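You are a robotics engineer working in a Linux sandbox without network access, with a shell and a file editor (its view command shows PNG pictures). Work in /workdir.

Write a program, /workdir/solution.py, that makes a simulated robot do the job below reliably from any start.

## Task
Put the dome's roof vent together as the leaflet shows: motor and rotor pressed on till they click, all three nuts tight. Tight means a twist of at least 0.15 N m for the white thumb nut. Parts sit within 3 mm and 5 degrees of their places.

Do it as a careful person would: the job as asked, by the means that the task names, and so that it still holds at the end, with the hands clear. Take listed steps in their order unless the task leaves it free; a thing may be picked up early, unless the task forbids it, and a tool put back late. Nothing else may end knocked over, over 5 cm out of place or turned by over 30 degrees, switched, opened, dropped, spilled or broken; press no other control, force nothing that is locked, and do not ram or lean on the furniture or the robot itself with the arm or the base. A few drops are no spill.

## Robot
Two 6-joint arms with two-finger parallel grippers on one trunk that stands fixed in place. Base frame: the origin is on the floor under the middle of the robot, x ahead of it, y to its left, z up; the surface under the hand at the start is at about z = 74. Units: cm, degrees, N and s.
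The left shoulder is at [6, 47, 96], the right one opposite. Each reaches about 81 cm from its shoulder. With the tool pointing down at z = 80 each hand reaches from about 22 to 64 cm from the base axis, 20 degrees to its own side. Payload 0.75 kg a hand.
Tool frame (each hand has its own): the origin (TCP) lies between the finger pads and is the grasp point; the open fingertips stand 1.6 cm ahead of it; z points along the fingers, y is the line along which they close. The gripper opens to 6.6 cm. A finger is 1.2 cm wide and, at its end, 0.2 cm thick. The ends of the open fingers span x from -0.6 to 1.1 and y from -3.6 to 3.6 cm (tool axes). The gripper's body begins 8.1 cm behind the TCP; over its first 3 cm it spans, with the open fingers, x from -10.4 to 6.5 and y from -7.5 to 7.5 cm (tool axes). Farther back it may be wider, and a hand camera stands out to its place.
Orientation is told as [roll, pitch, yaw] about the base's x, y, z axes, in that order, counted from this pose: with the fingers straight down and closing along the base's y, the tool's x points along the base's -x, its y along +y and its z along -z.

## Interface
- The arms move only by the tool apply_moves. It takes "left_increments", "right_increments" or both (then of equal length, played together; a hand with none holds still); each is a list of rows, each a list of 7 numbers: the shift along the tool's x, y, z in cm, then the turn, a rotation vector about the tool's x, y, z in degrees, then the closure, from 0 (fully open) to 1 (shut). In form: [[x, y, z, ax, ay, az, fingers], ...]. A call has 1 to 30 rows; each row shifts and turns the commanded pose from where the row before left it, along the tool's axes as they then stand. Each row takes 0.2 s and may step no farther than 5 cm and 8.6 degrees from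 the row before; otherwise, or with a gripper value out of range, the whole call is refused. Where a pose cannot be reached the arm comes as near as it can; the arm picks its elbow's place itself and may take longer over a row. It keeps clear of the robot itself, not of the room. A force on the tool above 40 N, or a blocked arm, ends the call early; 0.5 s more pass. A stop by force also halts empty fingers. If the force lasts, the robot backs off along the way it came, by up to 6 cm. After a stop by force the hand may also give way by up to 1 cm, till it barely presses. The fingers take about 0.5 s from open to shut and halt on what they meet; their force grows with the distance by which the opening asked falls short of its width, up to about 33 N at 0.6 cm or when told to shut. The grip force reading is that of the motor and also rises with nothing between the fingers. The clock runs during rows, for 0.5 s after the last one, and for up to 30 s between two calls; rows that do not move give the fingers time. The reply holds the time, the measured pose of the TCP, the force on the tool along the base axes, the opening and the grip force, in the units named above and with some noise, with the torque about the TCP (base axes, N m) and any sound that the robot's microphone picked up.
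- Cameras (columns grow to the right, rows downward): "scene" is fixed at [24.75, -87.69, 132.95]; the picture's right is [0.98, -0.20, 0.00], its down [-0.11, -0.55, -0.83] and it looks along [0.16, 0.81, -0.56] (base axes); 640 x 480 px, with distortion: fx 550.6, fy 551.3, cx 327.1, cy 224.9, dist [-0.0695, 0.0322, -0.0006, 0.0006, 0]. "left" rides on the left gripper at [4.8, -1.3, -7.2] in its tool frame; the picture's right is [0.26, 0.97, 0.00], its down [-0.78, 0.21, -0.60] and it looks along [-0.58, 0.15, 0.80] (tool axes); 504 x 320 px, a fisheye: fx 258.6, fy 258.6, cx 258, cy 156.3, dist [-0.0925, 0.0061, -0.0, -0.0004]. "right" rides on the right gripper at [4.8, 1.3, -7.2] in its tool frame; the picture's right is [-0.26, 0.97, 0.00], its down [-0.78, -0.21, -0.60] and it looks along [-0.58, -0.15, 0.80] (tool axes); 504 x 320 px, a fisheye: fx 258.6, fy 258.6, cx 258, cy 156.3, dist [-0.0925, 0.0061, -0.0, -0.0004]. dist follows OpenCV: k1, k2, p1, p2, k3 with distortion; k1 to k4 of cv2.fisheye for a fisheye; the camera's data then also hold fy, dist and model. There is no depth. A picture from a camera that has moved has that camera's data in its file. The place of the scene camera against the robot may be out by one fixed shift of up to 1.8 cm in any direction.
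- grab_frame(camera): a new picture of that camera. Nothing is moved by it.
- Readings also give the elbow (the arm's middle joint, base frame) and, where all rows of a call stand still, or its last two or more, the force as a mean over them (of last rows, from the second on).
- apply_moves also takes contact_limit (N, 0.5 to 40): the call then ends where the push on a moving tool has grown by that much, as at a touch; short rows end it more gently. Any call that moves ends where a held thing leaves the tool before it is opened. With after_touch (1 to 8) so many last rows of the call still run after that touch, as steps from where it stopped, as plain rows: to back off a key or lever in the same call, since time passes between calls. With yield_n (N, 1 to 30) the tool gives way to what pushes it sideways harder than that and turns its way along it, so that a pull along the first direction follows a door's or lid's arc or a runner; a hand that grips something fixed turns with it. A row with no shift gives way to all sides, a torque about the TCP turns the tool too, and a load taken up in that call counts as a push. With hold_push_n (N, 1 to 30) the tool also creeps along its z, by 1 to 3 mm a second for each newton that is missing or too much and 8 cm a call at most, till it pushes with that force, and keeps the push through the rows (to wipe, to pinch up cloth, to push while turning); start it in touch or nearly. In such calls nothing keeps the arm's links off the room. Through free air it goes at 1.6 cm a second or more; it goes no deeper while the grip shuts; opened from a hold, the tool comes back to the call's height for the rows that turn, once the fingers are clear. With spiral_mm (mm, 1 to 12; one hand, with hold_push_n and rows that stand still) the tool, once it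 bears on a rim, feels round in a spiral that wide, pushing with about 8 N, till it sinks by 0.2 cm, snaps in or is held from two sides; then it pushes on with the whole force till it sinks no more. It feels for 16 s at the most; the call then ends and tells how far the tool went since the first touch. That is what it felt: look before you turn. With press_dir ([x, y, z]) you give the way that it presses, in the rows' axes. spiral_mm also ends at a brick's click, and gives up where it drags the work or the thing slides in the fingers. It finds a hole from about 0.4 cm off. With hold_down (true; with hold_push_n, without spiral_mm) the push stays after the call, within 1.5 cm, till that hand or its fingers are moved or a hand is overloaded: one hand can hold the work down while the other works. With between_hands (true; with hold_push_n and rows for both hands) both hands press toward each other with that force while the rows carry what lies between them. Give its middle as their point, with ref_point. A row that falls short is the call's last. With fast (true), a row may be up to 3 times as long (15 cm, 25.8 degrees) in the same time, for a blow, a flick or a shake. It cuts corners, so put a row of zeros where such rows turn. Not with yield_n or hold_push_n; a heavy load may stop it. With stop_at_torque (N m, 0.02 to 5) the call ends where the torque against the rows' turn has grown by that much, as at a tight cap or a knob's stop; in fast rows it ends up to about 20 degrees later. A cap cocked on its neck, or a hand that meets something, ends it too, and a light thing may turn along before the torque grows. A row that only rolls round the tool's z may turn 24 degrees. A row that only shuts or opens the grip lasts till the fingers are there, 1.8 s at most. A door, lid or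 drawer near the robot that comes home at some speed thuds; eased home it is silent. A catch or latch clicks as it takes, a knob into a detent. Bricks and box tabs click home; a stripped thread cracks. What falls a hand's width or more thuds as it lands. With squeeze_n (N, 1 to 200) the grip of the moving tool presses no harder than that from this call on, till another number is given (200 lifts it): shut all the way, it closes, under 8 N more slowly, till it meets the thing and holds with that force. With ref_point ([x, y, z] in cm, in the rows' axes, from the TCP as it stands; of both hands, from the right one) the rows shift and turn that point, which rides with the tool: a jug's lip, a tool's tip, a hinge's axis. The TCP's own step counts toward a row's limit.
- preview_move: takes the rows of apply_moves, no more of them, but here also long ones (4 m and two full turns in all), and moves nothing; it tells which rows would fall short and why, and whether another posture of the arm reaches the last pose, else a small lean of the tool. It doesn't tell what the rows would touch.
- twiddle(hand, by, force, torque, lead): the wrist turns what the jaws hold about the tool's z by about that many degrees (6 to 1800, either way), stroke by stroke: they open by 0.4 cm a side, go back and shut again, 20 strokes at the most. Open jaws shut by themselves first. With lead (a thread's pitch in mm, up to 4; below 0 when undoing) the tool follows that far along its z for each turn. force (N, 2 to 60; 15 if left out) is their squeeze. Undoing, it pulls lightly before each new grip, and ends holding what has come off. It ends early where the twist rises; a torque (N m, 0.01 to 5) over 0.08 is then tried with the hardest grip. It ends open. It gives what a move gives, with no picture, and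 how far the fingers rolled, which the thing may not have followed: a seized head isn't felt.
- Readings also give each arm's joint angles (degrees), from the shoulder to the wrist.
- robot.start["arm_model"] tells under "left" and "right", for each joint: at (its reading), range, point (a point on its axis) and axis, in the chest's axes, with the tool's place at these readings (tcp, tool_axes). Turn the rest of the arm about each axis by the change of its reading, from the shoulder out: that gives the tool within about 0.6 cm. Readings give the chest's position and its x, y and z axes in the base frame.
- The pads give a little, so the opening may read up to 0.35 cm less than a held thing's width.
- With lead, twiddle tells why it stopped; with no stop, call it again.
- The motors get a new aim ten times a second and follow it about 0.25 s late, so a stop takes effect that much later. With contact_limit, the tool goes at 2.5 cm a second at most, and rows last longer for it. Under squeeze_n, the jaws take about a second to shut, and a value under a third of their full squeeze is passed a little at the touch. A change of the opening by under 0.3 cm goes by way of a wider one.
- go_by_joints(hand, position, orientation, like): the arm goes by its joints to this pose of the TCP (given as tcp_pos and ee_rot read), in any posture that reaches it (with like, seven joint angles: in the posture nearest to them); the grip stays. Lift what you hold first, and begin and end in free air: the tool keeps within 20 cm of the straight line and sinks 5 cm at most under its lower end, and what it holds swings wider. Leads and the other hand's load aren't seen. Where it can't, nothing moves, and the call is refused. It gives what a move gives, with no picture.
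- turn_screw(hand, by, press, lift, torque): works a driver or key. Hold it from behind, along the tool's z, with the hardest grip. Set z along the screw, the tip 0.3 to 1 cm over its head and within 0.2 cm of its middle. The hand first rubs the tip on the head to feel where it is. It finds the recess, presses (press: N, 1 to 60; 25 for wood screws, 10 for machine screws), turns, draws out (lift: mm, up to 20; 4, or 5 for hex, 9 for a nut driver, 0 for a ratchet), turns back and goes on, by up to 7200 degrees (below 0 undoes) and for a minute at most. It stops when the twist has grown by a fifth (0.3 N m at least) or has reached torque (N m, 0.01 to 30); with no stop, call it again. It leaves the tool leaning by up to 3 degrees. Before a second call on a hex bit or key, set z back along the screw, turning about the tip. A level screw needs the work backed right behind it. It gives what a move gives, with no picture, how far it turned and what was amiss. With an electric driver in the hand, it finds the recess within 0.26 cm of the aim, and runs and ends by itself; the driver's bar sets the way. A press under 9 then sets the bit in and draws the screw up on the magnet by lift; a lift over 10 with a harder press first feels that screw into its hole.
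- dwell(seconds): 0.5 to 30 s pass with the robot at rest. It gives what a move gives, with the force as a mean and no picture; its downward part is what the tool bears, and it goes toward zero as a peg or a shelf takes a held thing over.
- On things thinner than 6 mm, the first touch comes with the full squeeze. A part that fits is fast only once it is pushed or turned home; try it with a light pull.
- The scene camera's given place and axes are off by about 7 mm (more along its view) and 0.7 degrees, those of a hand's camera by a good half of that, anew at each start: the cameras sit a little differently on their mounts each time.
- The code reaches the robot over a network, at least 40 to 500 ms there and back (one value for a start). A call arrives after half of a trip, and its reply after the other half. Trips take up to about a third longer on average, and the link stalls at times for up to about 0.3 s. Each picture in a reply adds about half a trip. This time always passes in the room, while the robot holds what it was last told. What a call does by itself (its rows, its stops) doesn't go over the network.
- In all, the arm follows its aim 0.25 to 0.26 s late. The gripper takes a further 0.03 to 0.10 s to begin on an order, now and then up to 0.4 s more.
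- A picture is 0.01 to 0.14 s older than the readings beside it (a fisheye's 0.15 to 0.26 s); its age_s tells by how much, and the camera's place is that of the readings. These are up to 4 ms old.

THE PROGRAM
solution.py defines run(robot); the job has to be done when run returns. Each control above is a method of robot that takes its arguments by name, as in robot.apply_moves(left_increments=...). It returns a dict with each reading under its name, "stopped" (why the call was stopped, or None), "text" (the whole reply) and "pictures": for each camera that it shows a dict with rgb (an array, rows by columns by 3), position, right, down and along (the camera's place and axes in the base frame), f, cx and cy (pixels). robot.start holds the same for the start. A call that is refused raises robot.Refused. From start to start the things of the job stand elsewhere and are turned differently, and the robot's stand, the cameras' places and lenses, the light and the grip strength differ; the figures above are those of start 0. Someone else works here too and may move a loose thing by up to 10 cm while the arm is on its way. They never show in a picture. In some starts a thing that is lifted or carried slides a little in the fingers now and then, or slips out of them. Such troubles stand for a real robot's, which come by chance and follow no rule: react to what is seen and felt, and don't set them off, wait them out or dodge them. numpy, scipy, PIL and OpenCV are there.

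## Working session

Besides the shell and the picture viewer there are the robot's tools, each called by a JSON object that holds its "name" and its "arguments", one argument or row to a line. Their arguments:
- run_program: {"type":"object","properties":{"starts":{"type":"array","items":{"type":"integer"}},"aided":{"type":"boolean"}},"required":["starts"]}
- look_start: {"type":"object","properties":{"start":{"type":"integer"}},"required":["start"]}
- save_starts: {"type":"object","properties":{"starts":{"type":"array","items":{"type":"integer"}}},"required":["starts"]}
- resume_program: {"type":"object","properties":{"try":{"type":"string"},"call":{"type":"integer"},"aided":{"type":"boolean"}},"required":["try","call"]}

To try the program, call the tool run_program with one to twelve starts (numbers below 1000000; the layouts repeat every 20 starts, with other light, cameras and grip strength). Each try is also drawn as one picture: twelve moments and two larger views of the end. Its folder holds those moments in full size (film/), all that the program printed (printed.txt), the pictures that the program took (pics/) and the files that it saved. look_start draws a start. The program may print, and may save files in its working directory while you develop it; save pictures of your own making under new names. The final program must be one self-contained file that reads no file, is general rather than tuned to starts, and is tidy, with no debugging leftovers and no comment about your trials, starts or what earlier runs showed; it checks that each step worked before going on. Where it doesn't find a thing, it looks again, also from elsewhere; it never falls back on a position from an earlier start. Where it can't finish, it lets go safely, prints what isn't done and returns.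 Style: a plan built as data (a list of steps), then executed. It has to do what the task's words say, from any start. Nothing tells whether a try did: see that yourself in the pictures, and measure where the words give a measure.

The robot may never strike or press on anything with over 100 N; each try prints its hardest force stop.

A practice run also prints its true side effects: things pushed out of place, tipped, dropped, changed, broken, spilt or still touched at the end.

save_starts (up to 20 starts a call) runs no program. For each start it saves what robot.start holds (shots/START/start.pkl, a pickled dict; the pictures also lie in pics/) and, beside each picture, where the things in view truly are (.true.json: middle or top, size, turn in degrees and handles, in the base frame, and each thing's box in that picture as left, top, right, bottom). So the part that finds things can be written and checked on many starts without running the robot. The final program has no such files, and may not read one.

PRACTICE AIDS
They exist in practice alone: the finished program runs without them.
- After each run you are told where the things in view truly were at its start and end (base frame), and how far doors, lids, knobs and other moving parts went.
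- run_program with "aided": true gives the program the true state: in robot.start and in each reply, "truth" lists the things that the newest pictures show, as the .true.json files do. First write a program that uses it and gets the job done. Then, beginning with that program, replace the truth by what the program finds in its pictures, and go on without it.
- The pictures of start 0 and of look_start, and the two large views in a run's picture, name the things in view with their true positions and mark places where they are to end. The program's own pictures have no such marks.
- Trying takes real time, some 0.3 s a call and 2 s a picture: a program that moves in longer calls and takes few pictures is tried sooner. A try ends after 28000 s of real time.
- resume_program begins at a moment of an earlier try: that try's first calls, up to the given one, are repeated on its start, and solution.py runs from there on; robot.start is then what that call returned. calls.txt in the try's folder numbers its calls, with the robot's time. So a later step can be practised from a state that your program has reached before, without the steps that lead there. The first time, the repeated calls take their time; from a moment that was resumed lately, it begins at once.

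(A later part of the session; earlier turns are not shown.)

{"name": "resume_program", "arguments": {
  "try": "027_start44",
  "call": 403,
  "aided": true
}}

```text
start 44: the program ran to its end; ended at 530 s after 26 calls; force stops 0; side effects: none; picture: runs/033_start44/film.png
truly, at the start (base frame, cm): vent housing middle [48.2, -14.2, 77.8], turned -90.0 degrees; insect screen middle [52.7, -33.6, 75.4], turned -91.0 degrees; solar hood middle [50.7, 5.8, 75.0], turned -90.0 degrees; fan motor middle [28.0, -18.3, 75.7], turned -65.0 degrees; fan rotor middle [34.7, -35.8, 75.0], turned -119.0 degrees; white thumb nut middle [39.8, -1.0, 74.8], turned -95.0 degrees; white thumb nut middle [32.0, 1.0, 74.8], turned -80.0 degrees; white thumb nut middle [31.4, -5.7, 74.8], turned -67.0 degrees; brass post middle [35.7, -59.2, 79.8], turned -90.0 degrees; brass post middle [40.7, -59.2, 79.8], turned -90.0 degrees; green mosaic pane middle [54.7, -52.9, 79.4], turned 0.0 degrees; yellow mosaic pane middle [54.7, -56.5, 79.4], turned 0.0 degrees; brass post middle [35.7, -64.2, 79.8], turned -90.0 degrees; brass post middle [40.7, -64.2, 79.8], turned -90.0 degrees; vent leaflet middle [72.0, -31.2, 87.3], turned -90.0 degrees; purple mosaic pane middle [54.7, -60.1, 79.4], turned 0.0 degrees
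truly, at the end (base frame, cm): vent housing middle [42.2, -16.8, 77.8], turned -131.0 degrees; insect screen middle [42.2, -16.8, 78.8], turned -122.0 degrees; solar hood middle [42.2, -16.8, 81.2], turned -131.0 degrees; fan motor middle [42.2, -16.8, 76.5], turned -112.0 degrees; fan rotor middle [42.3, -16.8, 78.3], turned -153.0 degrees; white thumb nut middle [35.8, -19.1, 82.0], turned 38.0 degrees; white thumb nut middle [43.5, -10.1, 81.5], turned -9.0 degrees; white thumb nut middle [47.3, -21.3, 82.0], turned 79.0 degrees; vent leaflet middle [72.0, -31.2, 87.3], turned -90.0 degrees; green mosaic pane middle [54.7, -52.9, 79.4], turned 0.0 degrees; brass post middle [40.7, -59.2, 79.8], turned -90.0 degrees; brass post middle [35.7, -59.2, 79.8], turned -90.0 degrees; yellow mosaic pane middle [54.7, -56.5, 79.4], turned 0.0 degrees
Traceback (most recent call last):
  File "solution.py", line 1549, in run
    main(spy)
    ~~~~^^^^^
  File "solution.py", line 1572, in main
    job.regrip_nut(2);R.bear(0)
    ~~~~~~~~~~~~~~^^^
  File "solution.py", line 1327, in regrip_nut
    if self.see_nut(stud) is None:
       ~~~~~~~~~~~~^^^^^^
  File "solution.py", line 1502, in wrapper
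    r = fn(self, *a, **k); return r
  File "solution.py", line 1264, in see_nut
    self.see_vent(picture, (NUT, self.nut_place(stud)))
    ~~~~~~~~~~~~~^^^^^^^^^^^^^^^^^^^^^^^^^^^^^^^^^^^^^^
  File "solution.py", line 1103, in see_vent
    raise Trouble("the housing was not seen where it had stood")
<run_path>.Trouble: the housing was not seen where it had stood
Traceback (most recent call last):
```

```bash
cd /workdir; grep -v see_nut runs/033*/out.txt | cut -c1-200
```

```text
[(False, array([ 4.9 ,  1.26, -7.21])), (False, array([ 5.14, -1.41, -7.11]))]
0.21 L -0.9 R 83.15 166.9 [-4.1, -3.5, -3.1] 2.39 dwell [0.05, 0.07, 0.08, 0.08] -131.0 -9.0 None
Traceback (most recent call last):
  File "solution.py", line 1549, in run
    main(spy)
    ~~~~^^^^^
  File "solution.py", line 1572, in main
    job.regrip_nut(2);R.bear(0)
    ~~~~~~~~~~~~~~^^^
  File "solution.py", line 1327, in regrip_nut
  File "solution.py", line 1502, in wrapper
    r = fn(self, *a, **k); return r
  File "solution.py", line 1103, in see_vent
    raise Trouble("the housing was not seen where it had stood")
<run_path>.Trouble: the housing was not seen where it had stood
```

```bash
cd /workdir && wc -l src/*.py dev/*.py && cat src/e_hand.py
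```

```text
   101 src/a_geometry.py
    56 src/b_picture.py
   197 src/c_fit.py
   201 src/d_parts.py
   265 src/e_hand.py
   618 src/f_job.py
  1438 dev/all.py
    44 dev/base0.py
     4 dev/build.py
     7 dev/common.py
    14 dev/data.py
    52 dev/dims.py
     5 dev/ed.py
    97 dev/g1.py
    10 dev/mont.py
     8 dev/mv.py
     3 dev/opt.py
     9 dev/show.py
   120 dev/spy.py
    21 dev/t1.py
    29 dev/t10.py
    34 dev/t11.py
    16 dev/t12.py
    15 dev/t13.py
    10 dev/t14.py
     8 dev/t15.py
    13 dev/t16.py
    29 dev/t17.py
    21 dev/t18.py
    17 dev/t19.py
    32 dev/t2.py
     5 dev/t20.py
    65 dev/t3.py
    44 dev/t4.py
    67 dev/t5.py
    31 dev/t6.py
    10 dev/t7.py
     9 dev/t8.py
     9 dev/t9.py
    17 dev/v.py
    50 dev/x1.py
    17 dev/x10.py
    29 dev/x11.py
    15 dev/x12.py
    20 dev/x13.py
     7 dev/x14.py
    20 dev/x2.py
    17 dev/x20.py
    15 dev/x3.py
    15 dev/x4.py
    22 dev/x5.py
    16 dev/x6.py
    27 dev/x7.py
    25 dev/x8.py
    49 dev/x9.py
    75 dev/xlib.py
  4170 total
# ---------------------------------------------------------------- the hands

FULL_WIDTH = 6.6
FINGER_TIP = 1.6
FROM_TIPS = pose([-0.37, 0, -FINGER_TIP])  # the tool as seen from the middle of the fingertips
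WRIST_LENGTH = 20.0
ARM_REACH = 58.0
STIFFNESS = 15.0  # N for each cm by which the tool is told to go below what it rests on
USUAL_LAG = np.array([[-0.2, -1.7, -0.45, -0.3, -0.35, -0.3], [0.2, 0.2, 0.55, 0.3, 0.3, 0.3]])
FINGER_HULLS = [  # x, distance outward from the pad, z
    [(-0.12, 0, 1.6), (0.86, 0, 1.6), (0.86, 0.22, 1.6), (-1.3, 0.32, -1.7), (1.51, 0.32, -1.7), (1.51, 1.65, -1.7)],
    [(-1.3, 0.32, -1.7), (1.51, 0.32, -1.7), (1.51, 1.65, -1.7), (-2.3, 0.6, -4.4), (2.05, 0.6, -4.4), (2.05, 2.8, -4.4)],
    [(-2.3, 0.6, -4.4), (2.5, 0.65, -4.4), (2.52, 2.8, -4.25), (3.0, 0.7, -5.3), (3.0, 2.9, -5.3),
     (-2.9, 0.6, -7.0), (2.0, 0.6, -7.5), (2.0, 4.0, -7.0), (-2.9, 4.0, -7.0)],
]
GRIPPER_BODY = [(x, y, -8.1) for x in (-10.4, -6, 6.5) for y in (-2.5, 2.5)] + [(x, y, -8.1) for x in (-3, 3) for y in (-7.5, 7.5)]


class Trouble(Exception):
    """Something did not go as it should have."""


def fingers_shape(width):
    shape = Shape()
    for side in (1, -1):
        back_root, back_tip, tip_back, tip_front, front_tip, front_root = (
            (x, side * (width / 2 + y), z) for x, y, z in (
                (-2.2, 0.57, -4.17), (-0.18, 0.012, 1.43), (0.1, 0, FINGER_TIP), (0.7, 0, FINGER_TIP),
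                (0.89, 0.29, 1.43), (1.505, 1.64, -1.67)))
        shape.line(back_root, back_tip, side, 16).line(tip_back, tip_front, side, 6).line(front_tip, front_root, side, 16)
    return shape


def finger_hulls(width):
    """The corners, in the tool's frame, of the convex pieces of both fingers."""
    return [(np.array(hull) + [0, width / 2, 0]) * [1, side, 1] for hull in FINGER_HULLS for side in (1, -1)]


class Arm:
    """The kinematics of one arm."""

    def __init__(self, model, chest):
        self.live = [index for index, (low, high) in enumerate(model["range"]) if high > low]
        self.rest = np.array(model["at"])[self.live]
        self.points = apply(chest, np.array(model["point"])[self.live])
        self.axes = unit(np.array(model["axis"])[self.live] @ chest[:3, :3].T)
        self.home = chest @ pose(model["tcp"], Rotation.from_matrix(np.array(model["tool_axes"]).T).as_matrix())
        self.shoulder = self.points[1]

    def forward(self, joints):
        """The tool's pose and its change per degree of each joint."""
        frame, axes, points = np.eye(4), [], []
        rotations = Rotation.from_rotvec(self.axes * np.radians(joints - self.rest)[:, None]).as_matrix()
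        for axis, point, rotation in zip(self.axes, self.points, rotations):
            axes.append(frame[:3, :3] @ axis)
            points.append(apply(frame, point))
            frame = frame @ pose(point - rotation @ point, rotation)
        frame = frame @ self.home
        return frame, np.hstack([np.radians(np.cross(axes, frame[:3, 3] - np.array(points))), axes]).T

    def solve(self, target, joints):
        for _ in range(60):
            frame, jacobian = self.forward(joints)
            step = np.linalg.solve(jacobian.T @ jacobian + 1e-5 * np.eye(6), jacobian.T @ gap(target, frame))
            joints = joints + step * min(1, 10 / max(np.abs(step).max(), 1e-9))
            if np.abs(step).max() < 1e-3:
                break
        return joints


class Hand:
    """One arm with its gripper and camera.

    Its joints truly stand at their readings plus `bias`, and friction leaves each behind its
    command by `lag[0]` when it turns one way and by `lag[1]` the other way. Both are learnt on the go.
    `load` is the part in its fingers and `grasp` the pose of that part in the tool's frame;
    `caught` tells that the load is held by something else as well.
    """

    def __init__(self, robot, side):
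        start = robot.start
        self.robot, self.side = robot, side
        self.arm = Arm(start["arm_model"][side], pose(start["chest position"], np.array(start["chest axes"]).T))
        self.bias, self.bias_spread = np.zeros(6), np.diag([0.5, 1.0, 1.0, 2.0, 2.0, 0.5]) ** 2
        self.lag = USUAL_LAG
        self.load, self.grasp, self.caught, self.clicks = None, np.eye(4), False, 0
        self.read(start)
        self.command = self.arm.forward(self.joints)[0]
        self.opening = self.width
        picture = Picture(start["pictures"][side])
        self.mount = self.given_mount = inverse(self.command) @ picture.camera
        self.calibrated = self.calibrate(picture)

    def read(self, reply):
        """Notes the readings of a reply."""
        axes = Rotation.from_euler("xyz", reply[self.side + "_ee_rot"], degrees=True).as_matrix() @ FINGERS_DOWN
        joints = np.array(reply[self.side + "_joint angles"])[self.arm.live]
        self.joints = self.arm.solve(pose(reply[self.side + "_tcp_pos"], axes), joints)
        self.width = reply[self.side + "_width"]
        self.force = np.array(reply[self.side + "_ft_force"])
        self.twist = -float(np.array(reply[self.side + "_torque"]) @ axes[:, 2])

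    @property
    def tool(self):
        return self.arm.forward(self.joints + self.bias)[0]

    def facing(self, place):
        """The direction in which the arm points when it reaches for a place."""
        return bearing(place[:3, 3] - self.arm.shoulder)

    def overreach(self, tool):
        """By how much a pose, or one a little above it, lies beyond the arm's easy reach."""
        wrist = apply(tool, [0, 0, -WRIST_LENGTH]) - self.arm.shoulder
        return max(norm(wrist) - ARM_REACH, norm(wrist + 6 * UP) - ARM_REACH, 16 - norm(wrist))

    def reaches(self, tool):
        return self.overreach(tool) < 0

    def bulk(self, width):
        """Points, in the tool's frame, that bound the gripper and its load from below."""
        points = [GRIPPER_BODY, *finger_hulls(width)]
        if self.load:
            points.append(apply(self.grasp, [self.load.radius * heading(angle) for angle in range(0, 360, 20)]))
        return np.concatenate(points)

    # seeing

    def look(self):
        """A new picture from the hand's camera, with the fingers masked."""
        picture = Picture(self.call("grab_frame", camera=self.side)["pictures"][self.side])
        self.joints = self.arm.solve(picture.camera @ inverse(self.given_mount), self.joints)
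        if not self.calibrated and not self.load:
            self.calibrated = self.calibrate(picture)
        picture.camera = self.tool @ self.mount
        self.mask_fingers(picture)
        return picture

    def mask_fingers(self, picture):
        mask = np.zeros_like(picture.usable)
        for corners in finger_hulls(self.width):
            points = corners + np.linspace(0, 1, 5)[:, None, None, None] * (corners[:, None] - corners)
            pixels = picture.project(apply(inverse(self.mount), points.reshape(-1, 3)))
            cv2.fillConvexPoly(mask, cv2.convexHull(np.round(pixels).astype(np.int32)), 1)
        picture.usable[cv2.dilate(mask, np.ones((7, 7), np.uint8)) > 0] = 0

    def calibrate(self, picture):
        """Finds how the camera sits on its mount from the outlines of the empty fingers."""
        sight = Sight(picture, fingers_shape(self.width), self.mount)
        starts = [sweep(sight, pose(depth * self.mount[:3, 2]), 24) for depth in np.arange(-1.2, 1.3, 0.3)]
        fits = [Fit([sight], start, [0.4, 0.4, 0.4, 0.3, 0.3, 0.3], expected=np.eye(4))
                for _, start in sorted(starts, key=lambda found: -found[0])[:3]]
        best = max(fits, key=lambda fit: fit.score)
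        if best.score > 0.75:
            self.mount = inverse(best.place) @ self.mount
        return best.score > 0.75

    def level(self, place):
        """Corrects the bias so that a thing seen at place stands flat on the table; gives its new pose."""
        tool, jacobian = self.arm.forward(self.joints + self.bias)
        jacobian[:3] += np.radians(np.cross(jacobian[3:].T, place[:3, 3] - tool[:3, 3])).T
        miss = np.append(TABLE - place[2, 3], gap(upright(place), place)[3:5])
        slopes, spread = jacobian[2:5], self.bias_spread + np.diag([0, 0.1, 0.15, 0.4, 0.4, 0]) ** 2
        gain = spread @ slopes.T @ np.linalg.inv(slopes @ spread @ slopes.T + np.diag([0.1, 0.3, 0.3]) ** 2)
        self.bias, self.bias_spread = self.bias + gain @ miss, spread - gain @ slopes @ spread
        return self.tool @ inverse(tool) @ place

    # moving

    def call(self, control, **arguments):
        """Runs one of the robot's controls and notes what it read and heard."""
        reply = getattr(self.robot, control)(**arguments)
        heard = str(reply.get("heard"))
        self.clicks += ("snap" in heard or "click" in heard) - ("pop" in heard)
        if self.side + "_tcp_pos" in reply:
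            self.read(reply)
        return reply

    def play(self, steps, **options):
        """Plays steps of the tool as rows; gives the reason if they were cut short."""
        closure = float(np.clip(1 - self.opening / FULL_WIDTH, 0, 1))
        rows = [np.round([*step[:3, 3], *turn_of(step), closure], 5).tolist() for step in steps]
        for first in range(0, len(rows), 30):
            reply = self.call("apply_moves", **{self.side + "_increments": rows[first:first + 30]}, **options)
            reason = reply["stopped"] or next((key for key in reply if "out of reach" in key), None)
            if reason:
                self.command = self.arm.forward(self.joints)[0]
                return reason
        return None

    def send(self, commands, **options):
        """Takes the commanded pose through a list of poses."""
        steps = [inverse(before) @ after for before, after in zip([self.command] + commands, commands)]
        self.command = commands[-1]
        reason = self.play(steps, **options)
        if self.load and (self.width < 0.4 * self.load.width or "left the tool" in str(reason)):
            lost, self.load = self.load, None
            raise Trouble(f"the {lost.name} left the fingers")
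        if reason:
            raise Trouble(f"the {self.side} hand was stopped ({reason})")

    def follow(self, path, free=True):
        """Takes the joints along a path, commanding each ahead of its friction."""
        commands = [self.command]
        for before, after in zip([self.joints] + path, path):
            forward = np.clip((after - before) * len(path) / 0.1 + 0.5, 0, 1)
            command = self.arm.forward(after + self.lag[0] + forward * (self.lag[1] - self.lag[0]))[0]
            commands += between(commands[-1], command, 4.8, 8.4)
        self.send(commands[1:])
        if free and self.force[2] > 22:
            raise Trouble(f"the {self.side} hand came down on something")
        if free:
            short = np.clip(path[-1] - self.joints, -1, 1)
            learnt = self.lag + short * (0.1 + 0.2 * np.array([1 - forward, forward]))
            self.lag = np.sort(np.clip(learnt, USUAL_LAG - 1.5, USUAL_LAG + 1.5), 0)

    def move(self, *targets, step=3.5, free=True):
        """Goes in straight lines through the targets, at step cm a row."""
        frames, path = [self.tool], [self.joints]
        for target in targets:
            frames += between(frames[-1], target, step, 7.5)
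        for frame in frames[1:]:
            path.append(self.arm.solve(frame, path[-1] + self.bias) - self.bias)
        self.follow(path[1:], free)

    def miss(self, target):
        """How far the tool is from a pose, as the shift and turn of its load."""
        point = pose(self.grasp[:3, 3] if self.load else FINGER_TIP * UP)
        return gap(target @ point, self.tool @ point)

    def trim(self, target, rise=0.0, free=True):
        """Takes up a small sideways miss with the wrist, which sticks less, while the arm only rises or sinks."""
        joints = self.arm.solve(shifted(self.tool, rise * UP), self.joints + self.bias)
        weights = np.array([1, 1, 0.1])
        slopes, miss = self.arm.forward(joints)[1][[0, 1, 5], 3:] * weights[:, None], self.miss(target)[[0, 1, 5]] * weights
        wrist = np.append(np.zeros(3), np.linalg.solve(slopes.T @ slopes + 0.002 * np.eye(3), 0.9 * slopes.T @ miss))
        self.follow(list(np.linspace(self.joints, joints - self.bias, int(abs(rise) / 0.2) + 2)[1:] + wrist), free)

    def settle(self, target, within, height=0.15):
        """Goes to a pose, and again until the readings agree with it."""
        for _ in range(6):
            miss = self.miss(target)
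            if abs(miss[2]) > height or norm(miss[:2]) > max(0.3, within) or norm(miss[3:]) > 1.2:
                self.move(target, step=1.5)
            elif norm(miss[:2]) > within:
                self.trim(target)
            else:
                return

    def bear(self, force):
        """Pushes down with about this force."""
        self.move(shifted(self.tool, -force / STIFFNESS * UP), step=0.25, free=False)

    def roll(self, angle, rate=23.5, **options):
        """Rolls the tool about the axis of its load, or its own; tells whether it got all the way."""
        count = int(abs(angle) / rate) + 1
        pivot = np.append(self.grasp[:2, 3], 0) if self.load else np.zeros(3)
        self.command = self.command @ pose(pivot, turn([0, 0, angle])) @ pose(-pivot)
        return not self.play([pose(rotation=turn([0, 0, angle / count]))] * count, ref_point=pivot.tolist(), **options)

    def grip(self, width):
        """Opens or shuts the fingers to a width."""
        self.opening, self.load, self.caught = width, None, False
        self.send([self.command])
```

```bash
cd /workdir && cat src/f_job.py
```

```text
# ---------------------------------------------------------------- the job

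VIEWS = {  # where each hand looks over the bench from: x, y, height above it, yaw
    "right": [(29, -22, 26, 15), (28, -6, 23, 30), (28, -36, 22, 15), (40, -30, 24, 15), (40, -10, 22, 30),
              (26, -14, 16, 40), (32, -1, 18, 60), (36, -22, 16, -10)],
    "left": [(28, 8, 24, -15), (40, 12, 20, -20)],
}
RESTS = {"right": (30, -36, 24, 20), "left": (27, 28, 23, -45)}
THREAD_PITCH, THREAD_TURNS, STROKE = 0.1, 6, 330
TIGHT = 0.34  # N m as read: twice what is asked, and the wrist's own friction


def station(x, y, height, yaw):
    return pose([x, y, TABLE + height], hand_axes(yaw))


def pinch(part, place, yaw, tilt):
    """The tool's pose for gripping a part that stands at place."""
    lean = swing(UP, place[:3, 2]) if lean_of(place) > 5 else np.eye(3)
    fingertips = pose(turn([0, 0, yaw]) @ part.hold, hand_axes(yaw, tilt))
    return pose(place[:3, 3], lean) @ fingertips @ FROM_TIPS


class Job:
    """What is known of the bench, and the moves that put the vent together on it.

    `vent` is the shape of what has been built and `site` its pose; `loose` lists the parts that
    lie about, each with its pose, and `spots` all places where one has been seen lying.
    """

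    def __init__(self, robot):
        self.right, self.left = Hand(robot, "right"), Hand(robot, "left")
        self.vent, self.site, self.site_from_left = HOUSING.shape, None, None
        self.wanted, self.loose, self.spots = [HOOD, SCREEN, ROTOR, MOTOR, NUT], [], []
        self.brought, self.turned = None, {}

    # getting about

    def crowding(self, points, margin, but=None):
        """How deep points lie under the tops of the things that stand within margin of them."""
        depth = 0.0
        for part, place in self.loose + [(HOUSING, self.site)] * (self.site is not None):
            near = norm(points[:, :2] - place[:2, 3]) < part.radius + margin
            if near.any() and (but is None or apart(place, but) > part.radius):
                depth = max(depth, place[2, 3] + part.height + margin - points[near, 2].min())
        return depth

    def travel(self, hand, target):
        """Takes a hand to a pose, over whatever stands on the way."""
        path, bulk = [hand.tool] + between(hand.tool, target, 2.8, 7), hand.bulk(max(hand.width, hand.opening))
        lacks = [max(self.crowding(points, 2.0), TABLE + 4.5 - points[:, 2].min()) for points in (apply(tool, bulk) for tool in path)]
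        order = np.arange(len(path))
        lifts = np.max(lacks - 2.0 * np.abs(order - order[:, None]), 1)
        hand.move(*[shifted(tool, lift * UP) for tool, lift in zip(path, lifts)], target)

    def rest(self, hand):
        if apart(hand.tool, station(*RESTS[hand.side])) > 3:
            self.travel(hand, station(*RESTS[hand.side]))

    def make_room_for(self, hand):
        self.rest(self.left if hand is self.right else self.right)

    # looking for things

    def views(self, hands):
        """Pictures of the bench from one place after another."""
        for hand in hands:
            self.make_room_for(hand)
            if not hand.load:
                hand.opening = FULL_WIDTH
            for view in VIEWS[hand.side]:
                self.travel(hand, station(*view))
                yield hand.look()

    def notice(self, picture):
        """Notes where a picture shows loose parts."""
        for part in self.wanted:
            for place in (upright(fit.place) for fit in sightings(picture, part)):
                larger = [(kind, where) for kind, where in self.loose + [(HOUSING, self.site)] if kind is HOUSING or kind.radius > 2 * part.radius]
                if all(apart(place, where) > kind.radius for kind, where in larger):
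                    self.forget(part, place)
                    self.loose.append((part, place))
                    self.spots += [place] * all(apart(place, spot) > 2 for spot in self.spots)

    def forget(self, part, place):
        self.loose = [(kind, where) for kind, where in self.loose
                      if kind is not part or (part is NUT and apart(where, place) > 2.5)]

    def find_vent(self):
        """Finds the housing, with what is on it, and looks at it from close above."""
        topped = HOOD not in self.wanted
        if self.site is not None and (self.overlook() or (self.brought is HOOD and not topped)):
            return
        for picture in self.views([self.right]):
            spots = [spot - HOOD.seat * UP for spot in hints(picture, HOOD, HOOD.seat, 2)] if topped else []
            for fit in sightings(picture, HOUSING, self.vent, spots):
                self.site = self.numbered(upright(fit.place))
                if self.overlook():
                    return
        raise Trouble("the housing was not found")

    def numbered(self, site):
        """A pose of the housing, turned by thirds so that each stud keeps its number; at first the nearest gets 0."""
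        change = bearing(site[:3, 0]) - (self.right.facing(site) + 180 if self.site is None else bearing(self.site[:3, 0]))
        return site @ pose(rotation=turn([0, 0, wrap(change, 120) - change]))

    def overlook(self):
        """Measures the vent from above and levels the right hand on it; tells whether it was there."""
        hand = self.right
        self.make_room_for(hand)
        yaw = hand.facing(self.site)
        above = (pose(self.site[:3, 3] + 16 * UP - back * heading(yaw), hand_axes(yaw)) for back in range(4, 30))
        self.travel(hand, next(filter(hand.reaches, above)))
        sight = Sight(hand.look(), self.vent)
        fit = track(sight, self.site, [2, 2, 1, 3, 3, 4], 40)
        if fit.score > HOUSING.least:
            self.site = hand.level(Fit([sight], fit.place, [2, 2, 1, 3, 3, 4]).place)
        return fit.score > HOUSING.least

    def seek(self, part):
        """Where a part of this kind lies."""
        def known():
            return [place for kind, place in self.loose if kind is part]
        if not known():
            for picture in self.views([self.right, self.left]):
                self.notice(picture)
                if known():
                    break
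            else:
                raise Trouble(f"no {part.name} was found")
        return min(known(), key=lambda place: norm(place[:3, 3] - self.right.arm.shoulder))

    def survey(self):
        self.find_vent()
        for picture in self.views([self.right]):
            self.notice(picture)
            if len(self.loose) >= len(self.wanted) + len(STUDS) - 1:
                break

    # picking up and putting down

    def approach(self, hand, part, place):
        """The cost, yaw and tilt of a hand's best way to grip a part."""
        bulk, ways = hand.bulk(part.opening), [(np.inf, 0, 0)]
        for aside in range(-75, 76, 15):
            yaw = hand.facing(place) + aside
            for tilt in range(0, 50, 2):
                tool = pinch(part, place, yaw, tilt)
                if hand.reaches(tool):
                    crowding = sum(min(self.crowding(apply(tool, bulk), margin, place), 1) for margin in (-0.8, 0, 0.6))
                    ways.append((tilt + 0.05 * abs(aside) + 10 * crowding, yaw, tilt))
                    break
        return min(ways)

    def fetch(self, part):
        """Gets a part into the right hand; one that lies too far off is first put nearer."""
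        for _ in range(5):
            place = self.seek(part)
            cost, _, tilt = self.approach(self.right, part, place)
            direct = cost < np.inf and tilt <= part.most_tilt
            hand = self.right if direct else min(self.right, self.left, key=lambda hand: self.approach(hand, part, place))
            if self.take(hand, part, place):
                if direct:
                    return
                self.put_down(hand)
        raise Trouble(f"the {part.name} was not where it had been seen")

    def take(self, hand, part, place):
        """Grips a part that was seen at a place; tells whether it was still there."""
        cost, yaw, tilt = self.approach(hand, part, place)
        self.forget(part, place)
        if cost == np.inf:
            raise Trouble(f"the {part.name} lies out of reach")
        self.make_room_for(hand)
        hand.opening = FULL_WIDTH
        self.travel(hand, shifted(pinch(part, place, yaw, tilt), turn([0, 0, yaw]) @ [-2, -part.hold[1], 6]))
        picture = hand.look()
        place = next((fit.place for fit in sightings(picture, part, near=[place[:3, 3]]) if apart(fit.place, place) < 3), None)
        if place is None:
            self.notice(picture)
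            return False
        self.forget(part, place)
        while tilt < 50 and not hand.reaches(pinch(part, place, yaw, tilt)):
            tilt += 1
        hand.opening = part.opening
        self.travel(hand, shifted(pinch(part, place, yaw, tilt), 2.2 * UP))
        for lift, within in ((2.2, 0.25), (0, 0.1), (0, 0.1)):
            hand.settle(shifted(pinch(part, place, yaw, tilt), lift * UP), within, 1.5 * within)
            fit = track(Sight(hand.look(), part.shape), place, part.spread(0.6, 0.5), 16)
            if fit.score < 0.8 * part.least or apart(fit.place, place) > 1:
                raise Trouble(f"the {part.name} was lost from sight as the hand came down")
            place = fit.place
            miss = hand.miss(pinch(part, place, yaw, tilt))
            if norm(miss[:2]) < 0.2 and abs(miss[2]) < 0.25:
                break
        hand.grip(0)
        if abs(hand.width - part.width) > min(0.35, 0.6 * part.width):
            raise Trouble(f"the fingers did not close on the {part.name}")
        hand.load, hand.grasp = part, inverse(hand.tool) @ place
        self.check_load(hand, hand.look())
        return True

    def check_load(self, hand, picture):
        """Measures how the part sits in the fingers now; gives its pose."""
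        part, sight = hand.load, Sight(picture, hand.load.shape, covers=[(HOUSING.shape, self.site)])
        fit = Fit([sight], hand.tool @ hand.grasp, part.spread(0.15, 1), (4, 3, 2, 2))
        slid = track(sight, hand.tool @ hand.grasp, part.spread(0.6, 6), 24, (10, 7, 5, 3, 2, 2))
        if slid.score > fit.score + 0.08 and (slid.score > 0.6 or fit.score < 0.4):
            fit = slid
        if fit.score < 0.4:
            raise Trouble(f"the {part.name} was not seen to sit well in the fingers")
        hand.grasp = inverse(hand.tool) @ fit.place
        return fit.place

    def holding_at(self, hand, position, yaw):
        """The tool's pose, turned to yaw, in which its load stands upright at a position."""
        axes = hand.grasp[:3, :3].T
        return pose(position, turn([0, 0, yaw + 90 - bearing(axes[:, 1])])) @ inverse(hand.grasp)

    def put_down(self, hand):
        """Stands the held part on a free spot that the right hand reaches well."""
        part, bulk = hand.load, hand.bulk(hand.load.opening)

        def cost(place):
            tool = self.holding_at(hand, place[:3, 3], hand.facing(place))
            again = shifted(pinch(part, place, self.right.facing(place), part.most_tilt), 2 * heading(self.right.facing(place)))
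            crowding = sum(min(self.crowding(apply(tool, bulk), margin), 1) for margin in (-0.8, 0, 1, 2))
            return 1000 * (not hand.reaches(tool)) + 100 * (not self.right.reaches(again)) + 50 * crowding + apart(place, hand.tool)
        spots = [spot[:2, 3] for spot in self.spots]
        place = min((pose([*(one + share * (other - one)), TABLE]) for one in spots for other in spots for share in (0.25, 0.5)), key=cost)
        tool = self.holding_at(hand, place[:3, 3], hand.facing(place))
        self.travel(hand, shifted(tool, 2 * UP))
        hand.settle(shifted(tool, 1.0 * UP), 0.3, 0.3)
        self.touch_down(hand)
        place = upright(hand.tool @ hand.grasp)
        self.let_go(hand, 5)
        self.loose.append((part, place))

    def touch_down(self, hand):
        """Lowers a hand until something bears it."""
        for _ in range(8):
            before = hand.tool[2, 3]
            hand.bear(7)
            if before - hand.tool[2, 3] < 0.15:
                return

    def let_go(self, hand, lift):
        """Opens the fingers a little where they are, and draws them off."""
        hand.bear(0)
        hand.grip(min(hand.width + 1.4, FULL_WIDTH))
        hand.move(shifted(hand.tool, 2 * UP), shifted(hand.tool, lift * UP), step=1.5)

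    def draw_nearer(self, spot):
        """Slides the vent by its nearest stud if a spot on it lies at the very end of the right arm's reach."""
        hand = self.right

        def at(point):
            place = upright(self.site @ pose(point + (NUT.seat - 0.35) * UP))
            return pinch(NUT, place, hand.facing(place), 0)
        for _ in range(3):
            if hand.overreach(at(spot)) < 1.5:
                return
            way = -max(hand.overreach(at(stud)) for stud in STUDS) * heading(hand.facing(self.site))
            self.make_room_for(hand)
            hand.opening = NUT.opening
            self.travel(hand, shifted(at(STUDS[0]), 3 * UP))
            self.see_vent(hand.look())
            hand.settle(at(STUDS[0]), 0.15)
            hand.grip(0)
            hand.move(shifted(hand.tool, way + 0.15 * UP), step=0.3, free=False)
            self.let_go(hand, 5)
            self.site = shifted(self.site, way)
            self.find_vent()
        raise Trouble("the housing stands out of reach")

    # fitting

    def see_vent(self, picture, *hiding):
        """Measures the vent in a picture of the right camera; hiding gives parts, with their poses, that cover some of it."""
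        sight = Sight(picture, self.vent, covers=[(part.cover, place) for part, place in hiding])
        fit = track(sight, upright(self.site), [1, 1, 0.5, 1, 1, 4], 24)
        if fit.score < 0.42:
            raise Trouble("the housing was not seen where it had stood")
        self.site = self.right.level(fit.place)
        picture.camera = self.right.tool @ self.right.mount

    def gauge(self):
        """Looks at the held part and the vent together; gives the part's pose in the vent's frame."""
        hand = self.right
        picture = hand.look()
        held = self.check_load(hand, picture)
        if hand.load is HOOD:
            sits = self.side_view(inverse(self.site) @ held)
            if sits is None:
                raise Trouble("the hood and the housing were not both seen from the side")
            self.site = held @ inverse(sits)
        else:
            self.see_vent(picture, (hand.load, held))
        return inverse(self.site) @ hand.tool @ hand.grasp

    def stand_by(self):
        """Brings the left camera to where it sees under the hood, which hides the studs from the right one."""
        hand, yaw = self.left, self.left.facing(self.site)
        beside = (pose(self.site[:3, 3] + 10 * UP - back * heading(yaw - 10), hand_axes(yaw - 15, 25)) for back in range(15, 40))
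        target = next(filter(hand.reaches, beside))
        if apart(hand.tool, target) > 3:
            hand.opening, self.site_from_left = FULL_WIDTH, upright(self.site)
            self.travel(hand, target)

    def side_view(self, guess):
        """The hood's pose in the vent's frame as the left camera sees it."""
        picture, spread, reaches = self.left.look(), [1.5, 1.5, 1.5, 4, 4, 4], (10, 7, 5, 3, 2, 2)
        hood = track(Sight(picture, HOOD.shape), self.site_from_left @ guess, spread, 40, reaches)
        below = Sight(picture, WITH_SCREEN, covers=[(HOOD.shape, hood.place)])
        vent = best(track(below, start, spread, 24) for start in (self.site_from_left, hood.place @ inverse(guess)))
        if hood.score < HOOD.least or vent.score < 0.5:
            return None
        self.site_from_left = self.left.level(vent.place)
        return inverse(vent.place) @ hood.place

    def over(self, spot, z, yaw):
        """The right tool's pose that has its load at height z over a spot of the vent, the hand turned to about yaw."""
        hand = self.right
        tool = self.holding_at(hand, apply(self.site, spot + z * UP), yaw)
        if hand.load is HOOD:
            thirds = round(bearing((inverse(self.site) @ tool @ hand.grasp)[:3, 0]) / 120)
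            return self.site @ pose(z * UP, turn([0, 0, 120 * thirds])) @ inverse(hand.grasp)
        if hand.load is NUT:
            return pose(apply(self.site, spot + z * UP), hand_axes(yaw)) @ pose(-hand.grasp[:3, 3])
        return tool

    def insert(self, spot, yaw, depth):
        """Lowers the held part till it is in by depth; where it lands on an edge, lifts it and aims anew."""
        hand, part = self.right, self.right.load
        self.gauge()
        hand.settle(self.over(spot, part.entry + 1.2, yaw), 0.2, 0.3)
        for attempt in range(8):
            aim = spot + 0.05 * np.sqrt(max(attempt - 1, 0)) * heading(137 * attempt)
            for within in (0.1, 0.1, 0.14):
                miss = self.gauge()[:3, 3] - aim - (part.entry + 0.4) * UP
                if norm(miss[:2]) < within and abs(miss[2]) < 0.25:
                    break
                hand.settle(self.over(aim, part.entry + 0.4, yaw), 0.07)
            target = self.over(aim, part.entry - depth - 0.25, yaw)
            hand.trim(target, hand.miss(target)[2], free=False)
            sits = self.gauge()
            if sits[2, 3] < part.entry - 0.5 * depth and norm(sits[:2, 3] - spot[:2]) < 0.25:
                hand.caught = True
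                return
            hand.move(self.over(spot, part.entry + 1.0, yaw), step=1)
        raise Trouble(f"the {part.name} did not go in")

    def between_studs(self):
        """The right hand's yaw at which its fingers open between the studs."""
        facing = self.right.facing(self.site)
        return facing + wrap(bearing(self.site[:3, 0]) + 30 - facing, 120)

    def sits(self, part):
        """Looks for a part on the middle of the vent; gives its pose in the vent's frame, or None."""
        if part is HOOD:
            self.stand_by()
            return self.side_view(pose(HOOD.seat * UP))
        hand, yaw = self.right, self.between_studs()
        hand.opening = FULL_WIDTH
        self.travel(hand, pose(self.site[:3, 3] + 12 * UP - 1.5 * heading(yaw), hand_axes(yaw)))
        picture = hand.look()
        self.see_vent(picture, (part, self.site @ pose(part.seat * UP)))
        sight = Sight(picture, part.shape, covers=[(HOUSING.shape, self.site)])
        seats = spun(self.site @ pose(part.seat * UP), part.period)
        fit = best(Fit([sight], seat, [0.02, 0.02, 0.1, 0.3, 0.3, 10 if part.period else 0.1], (4, 3, 2, 2)) for seat in seats)
        if fit.score < 0.5:
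            fit = recognise(sight, apply(self.site, part.entry * UP), part.period)
        return inverse(self.site) @ fit.place if fit.score > 0.5 else None

    def press_home(self, top):
        """Presses on the middle of the vent with the fingertips till it clicks."""
        hand, yaw = self.right, self.between_studs()

        def fingertips(z):
            return pose(apply(self.site, z * UP), hand_axes(yaw)) @ FROM_TIPS
        hand.opening = 1.1
        hand.settle(fingertips(top + 1.6), 0.15, 0.3)
        hand.settle(fingertips(top + 0.6), 0.08)
        hand.trim(fingertips(top), hand.miss(fingertips(top))[2], free=False)
        self.bear_till_click()
        hand.move(hand.tool, shifted(hand.tool, 4 * UP), step=1.5)

    def bear_till_click(self):
        for force in (8, 12, 16, 20, 24, 28):
            if self.right.clicks <= 0 and self.right.force[2] < 32:
                self.right.bear(force)

    def set_on(self, part):
        """Brings a part to the middle of the vent, pushes it down into place and lets go."""
        hand = self.right
        if not hand.load:
            self.draw_nearer(np.zeros(3))
            self.fetch(part)
        yaw = hand.facing(self.site) + 25 if part is HOOD else self.between_studs()
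        self.brought, hand.clicks = part, 0
        self.travel(hand, self.over(np.zeros(3), STUD_TOP + 2, yaw))
        if part is HOOD:
            self.stand_by()
        self.insert(np.zeros(3), yaw, 0.25 if part is MOTOR else 0.6)
        self.touch_down(hand)
        if part is MOTOR:
            self.bear_till_click()
        self.let_go(hand, 5)

    def mount(self, part, top, built):
        """Puts a part on the middle of the vent; one with a top to press on is pressed till it clicks."""
        def centred():
            return sits is not None and norm(sits[:2, 3]) < 0.3 and lean_of(sits) < 4 and sits[2, 3] < part.entry - 0.2
        sits = self.sits(part) if self.brought is part else None
        if not centred():
            if sits is not None:
                self.take(self.right, part, self.site @ sits)
            self.set_on(part)
            sits = self.sits(part)
        if top and centred() and self.right.clicks <= 0:
            self.press_home(sits[2, 3] + top)
            sits = self.sits(part)
        if not centred() or abs(sits[2, 3] - part.seat) > 0.35:
            raise Trouble(f"the {part.name} was not seen in its seat")
        if top and self.right.clicks <= 0:
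            raise Trouble(f"the {part.name} did not click")
        self.vent = built
        self.wanted.remove(part)

    # nuts

    def stroke_start(self, stud):
        """The hand's yaw over a stud from which the wrist can roll farthest clockwise."""
        return self.right.facing(self.site @ pose(STUDS[stud])) + STROKE / 2

    def nut_place(self, stud):
        """Where the nut on a stud should be after the turns it has had."""
        height = NUT.seat + THREAD_PITCH * max(THREAD_TURNS - self.turned[stud] / 360, 0)
        return upright(self.site @ pose(STUDS[stud] + height * UP))

    def see_nut(self, stud):
        """Measures the vent; gives the pose, in its frame, of the nut on this stud, or None."""
        picture = self.right.look()
        self.see_vent(picture, (NUT, self.nut_place(stud)))
        fit = track(Sight(picture, NUT.shape), self.nut_place(stud), [0.03, 0.03, 0.3, 1, 1, 0.1], 4)
        return inverse(self.site) @ fit.place if fit.score > 0.4 else None

    def find_nut(self, stud):
        """Brings the empty hand over a stud; gives the pose, in the vent's frame, of the nut on it, or None."""
        hand = self.right
        hand.opening = NUT.opening
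        self.travel(hand, shifted(pinch(NUT, self.nut_place(stud), self.stroke_start(stud) - STROKE / 2, 0), 3 * UP))
        return self.see_nut(stud)

    def leave_nut(self, stud):
        """Lets go of a nut and unwinds the wrist; gives what find_nut gives."""
        self.let_go(self.right, 3)
        self.right.roll(-self.right.joints[5])
        return self.find_nut(stud)

    def start_nut(self, stud):
        """Sets a nut on a stud and gives it its first turn."""
        hand = self.right
        self.draw_nearer(STUDS[stud])
        if stud in self.turned and self.find_nut(stud) is not None:
            self.regrip_nut(stud)
        else:
            self.fetch(NUT)
            self.travel(hand, self.over(STUDS[stud], STUD_TOP + 3, self.stroke_start(stud) - STROKE / 2))
            hand.roll(-STROKE / 2 - hand.joints[5])
            self.turned[stud] = 0
            self.insert(STUDS[stud], self.stroke_start(stud), 0.28)
        self.stroke(stud)
        if self.leave_nut(stud) is None:
            raise Trouble("the nut did not stay on its stud")

    def hold_down(self):
        """Holds the vent to the bench with the left fingertips; the hand lies on its side, under the right one's sweep."""
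        hand = self.left

        def fingertips(lift):
            site = self.site_from_left
            inward = hand.facing(site) + 25 + wrap(bearing(site[:3, 0]) - hand.facing(site) - 25, 120)
            spot = site[:3, 3] - 6.4 * heading(inward) + (NUT.seat + 0.2 + lift) * UP
            tools = (pose(spot, hand_axes(inward - aside, 66) @ turn([0, 0, 90])) @ FROM_TIPS for aside in range(0, 90, 3))
            return min(tools, key=lambda tool: max(hand.overreach(tool), -1))
        if apart(hand.tool, self.site) > HOUSING.radius + 4:
            self.make_room_for(hand)
            if self.sits(HOOD) is None:
                raise Trouble("the vent was not seen from the side")
            self.travel(hand, fingertips(5))
            fit = track(Sight(hand.look(), self.vent), self.site_from_left, [1, 1, 1, 3, 3, 3], 40)
            if fit.score > 0.5:
                self.site_from_left = hand.level(fit.place)
            hand.grip(0)
            hand.settle(fingertips(1), 0.4, 0.4)
            hand.move(fingertips(-1.2), step=0.25, free=False)

    def regrip_nut(self, stud):
        """Lets go of the nut, rolls the wrist back and grips it again."""
        hand = self.right
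        if hand.load:
            hand.bear(0)
            hand.grip(NUT.opening)
        hand.roll(-STROKE / 2 - hand.joints[5])
        for _ in range(4):
            if self.see_nut(stud) is None:
                raise Trouble("the nut was not seen on its stud")
            target = pinch(NUT, self.nut_place(stud), self.stroke_start(stud), 0)
            far = norm(hand.miss(target)[:3]) > 0.7
            hand.settle(target, 0.15)
            if not far:
                break
        hand.grip(0)
        if abs(hand.width - NUT.width) > 0.3:
            raise Trouble("the fingers did not close on the nut")
        hand.load, hand.grasp, hand.caught = NUT, inverse(hand.tool) @ self.nut_place(stud), True
        hand.grasp[1, 3] = 0

    def stroke(self, stud):
        """Turns the held nut as far as the wrist goes, slowly near the thread's end; tells whether it ran freely."""
        hand, first, free = self.right, self.right.joints[5], True
        easy = min(360 * THREAD_TURNS - 80 - self.turned[stud], STROKE / 2 - first)
        hand.bear(7 if self.turned[stud] < 360 else 1)
        if easy > 10:
            free = hand.roll(easy, stop_at_torque=0.25)
        while free and hand.joints[5] < STROKE / 2 - 5:
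            more = max(0.2 - max(hand.twist, 0), 0.08)
            free = hand.roll(min(STROKE / 2 - hand.joints[5], 89), 3, stop_at_torque=more) and hand.twist < 0.2
        self.turned[stud] += hand.joints[5] - first
        return free

    def wring(self):
        """Raises the twist on the held nut little by little; tells whether it stood the full measure, or all the fingers hold."""
        hand, twists = self.right, [0.0] * 3
        while len(twists) < 18 and np.mean(twists[-3:]) < TIGHT:
            hand.roll(0.7)
            twists.append(hand.twist)
        return np.mean(twists[-3:]) >= TIGHT or np.mean(twists[-7:]) > 0.8 * TIGHT

    def tighten(self, stud):
        """Screws a nut down stroke by stroke; where it stops, tries it with a fresh grip, which is clear of the hood."""
        if self.find_nut(stud) is None:
            self.start_nut(stud)
        self.hold_down()
        self.find_nut(stud)
        free = True
        for _ in range(THREAD_TURNS + 6):
            self.regrip_nut(stud)
            if not free and self.wring():
                nut = self.leave_nut(stud)
                if nut is None or nut[2, 3] > NUT.seat + 0.3:
                    raise Trouble("the nut was not seen to sit on the hood")
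                return
            free = self.stroke(stud)
        raise Trouble("the nut did not come tight")

    # when things go wrong

    def recover(self):
        """Leaves both hands empty and above everything; a load that does not come along freely is let go of."""
        for hand in (self.left, self.right):
            if hand.load and not hand.caught:
                hand.caught = True
                hand.move(shifted(hand.tool, 3 * UP), step=0.5)
            elif hand.load or hand.tool[2, 3] < TABLE + 12:
                self.let_go(hand, 5)
            if abs(hand.joints[5]) > 90:
                hand.roll(-hand.joints[5])
            if hand.load:
                self.make_room_for(hand)
                self.put_down(hand)

    def withdraw(self):
        self.recover()
        self.rest(self.left)
        self.rest(self.right)


PLAN = [
    ("find the housing and the parts", Job.survey, ()),
    ("press the motor into its cup till it clicks", Job.mount, (MOTOR, MOTOR_TOP, WITH_MOTOR)),
    ("press the rotor onto the shaft till it clicks", Job.mount, (ROTOR, HUB_TOP, WITH_ROTOR)),
    ("set the screen on its ledge", Job.mount, (SCREEN, None, WITH_SCREEN)),
    ("set the hood on the studs", Job.mount, (HOOD, None, WITH_HOOD)),
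    ("start the first nut", Job.start_nut, (1,)),
    ("start the second nut", Job.start_nut, (2,)),
    ("start the third nut", Job.start_nut, (0,)),
    ("tighten the second nut", Job.tighten, (2,)),
    ("tighten the first nut", Job.tighten, (1,)),
    ("tighten the third nut", Job.tighten, (0,)),
    ("take the hands clear", Job.withdraw, ()),
]
ATTEMPTS = 6


def carry_out(job, name, action, arguments):
    """Tries a step until it has worked; tells whether it did."""
    for attempt in range(ATTEMPTS):
        try:
            if attempt:
                job.recover()
                job.find_vent()
            action(job, *arguments)
            return True
        except Trouble as trouble:
            print(f"{name}: {trouble}")
    return False


def run(robot):
    job = Job(robot)
    for index, step in enumerate(PLAN):
        if not carry_out(job, *step):
            print("Not done: " + "; ".join(name for name, _, _ in PLAN[index:]))
            carry_out(job, *PLAN[-1])
            return
    print("The vent is put together.")
```

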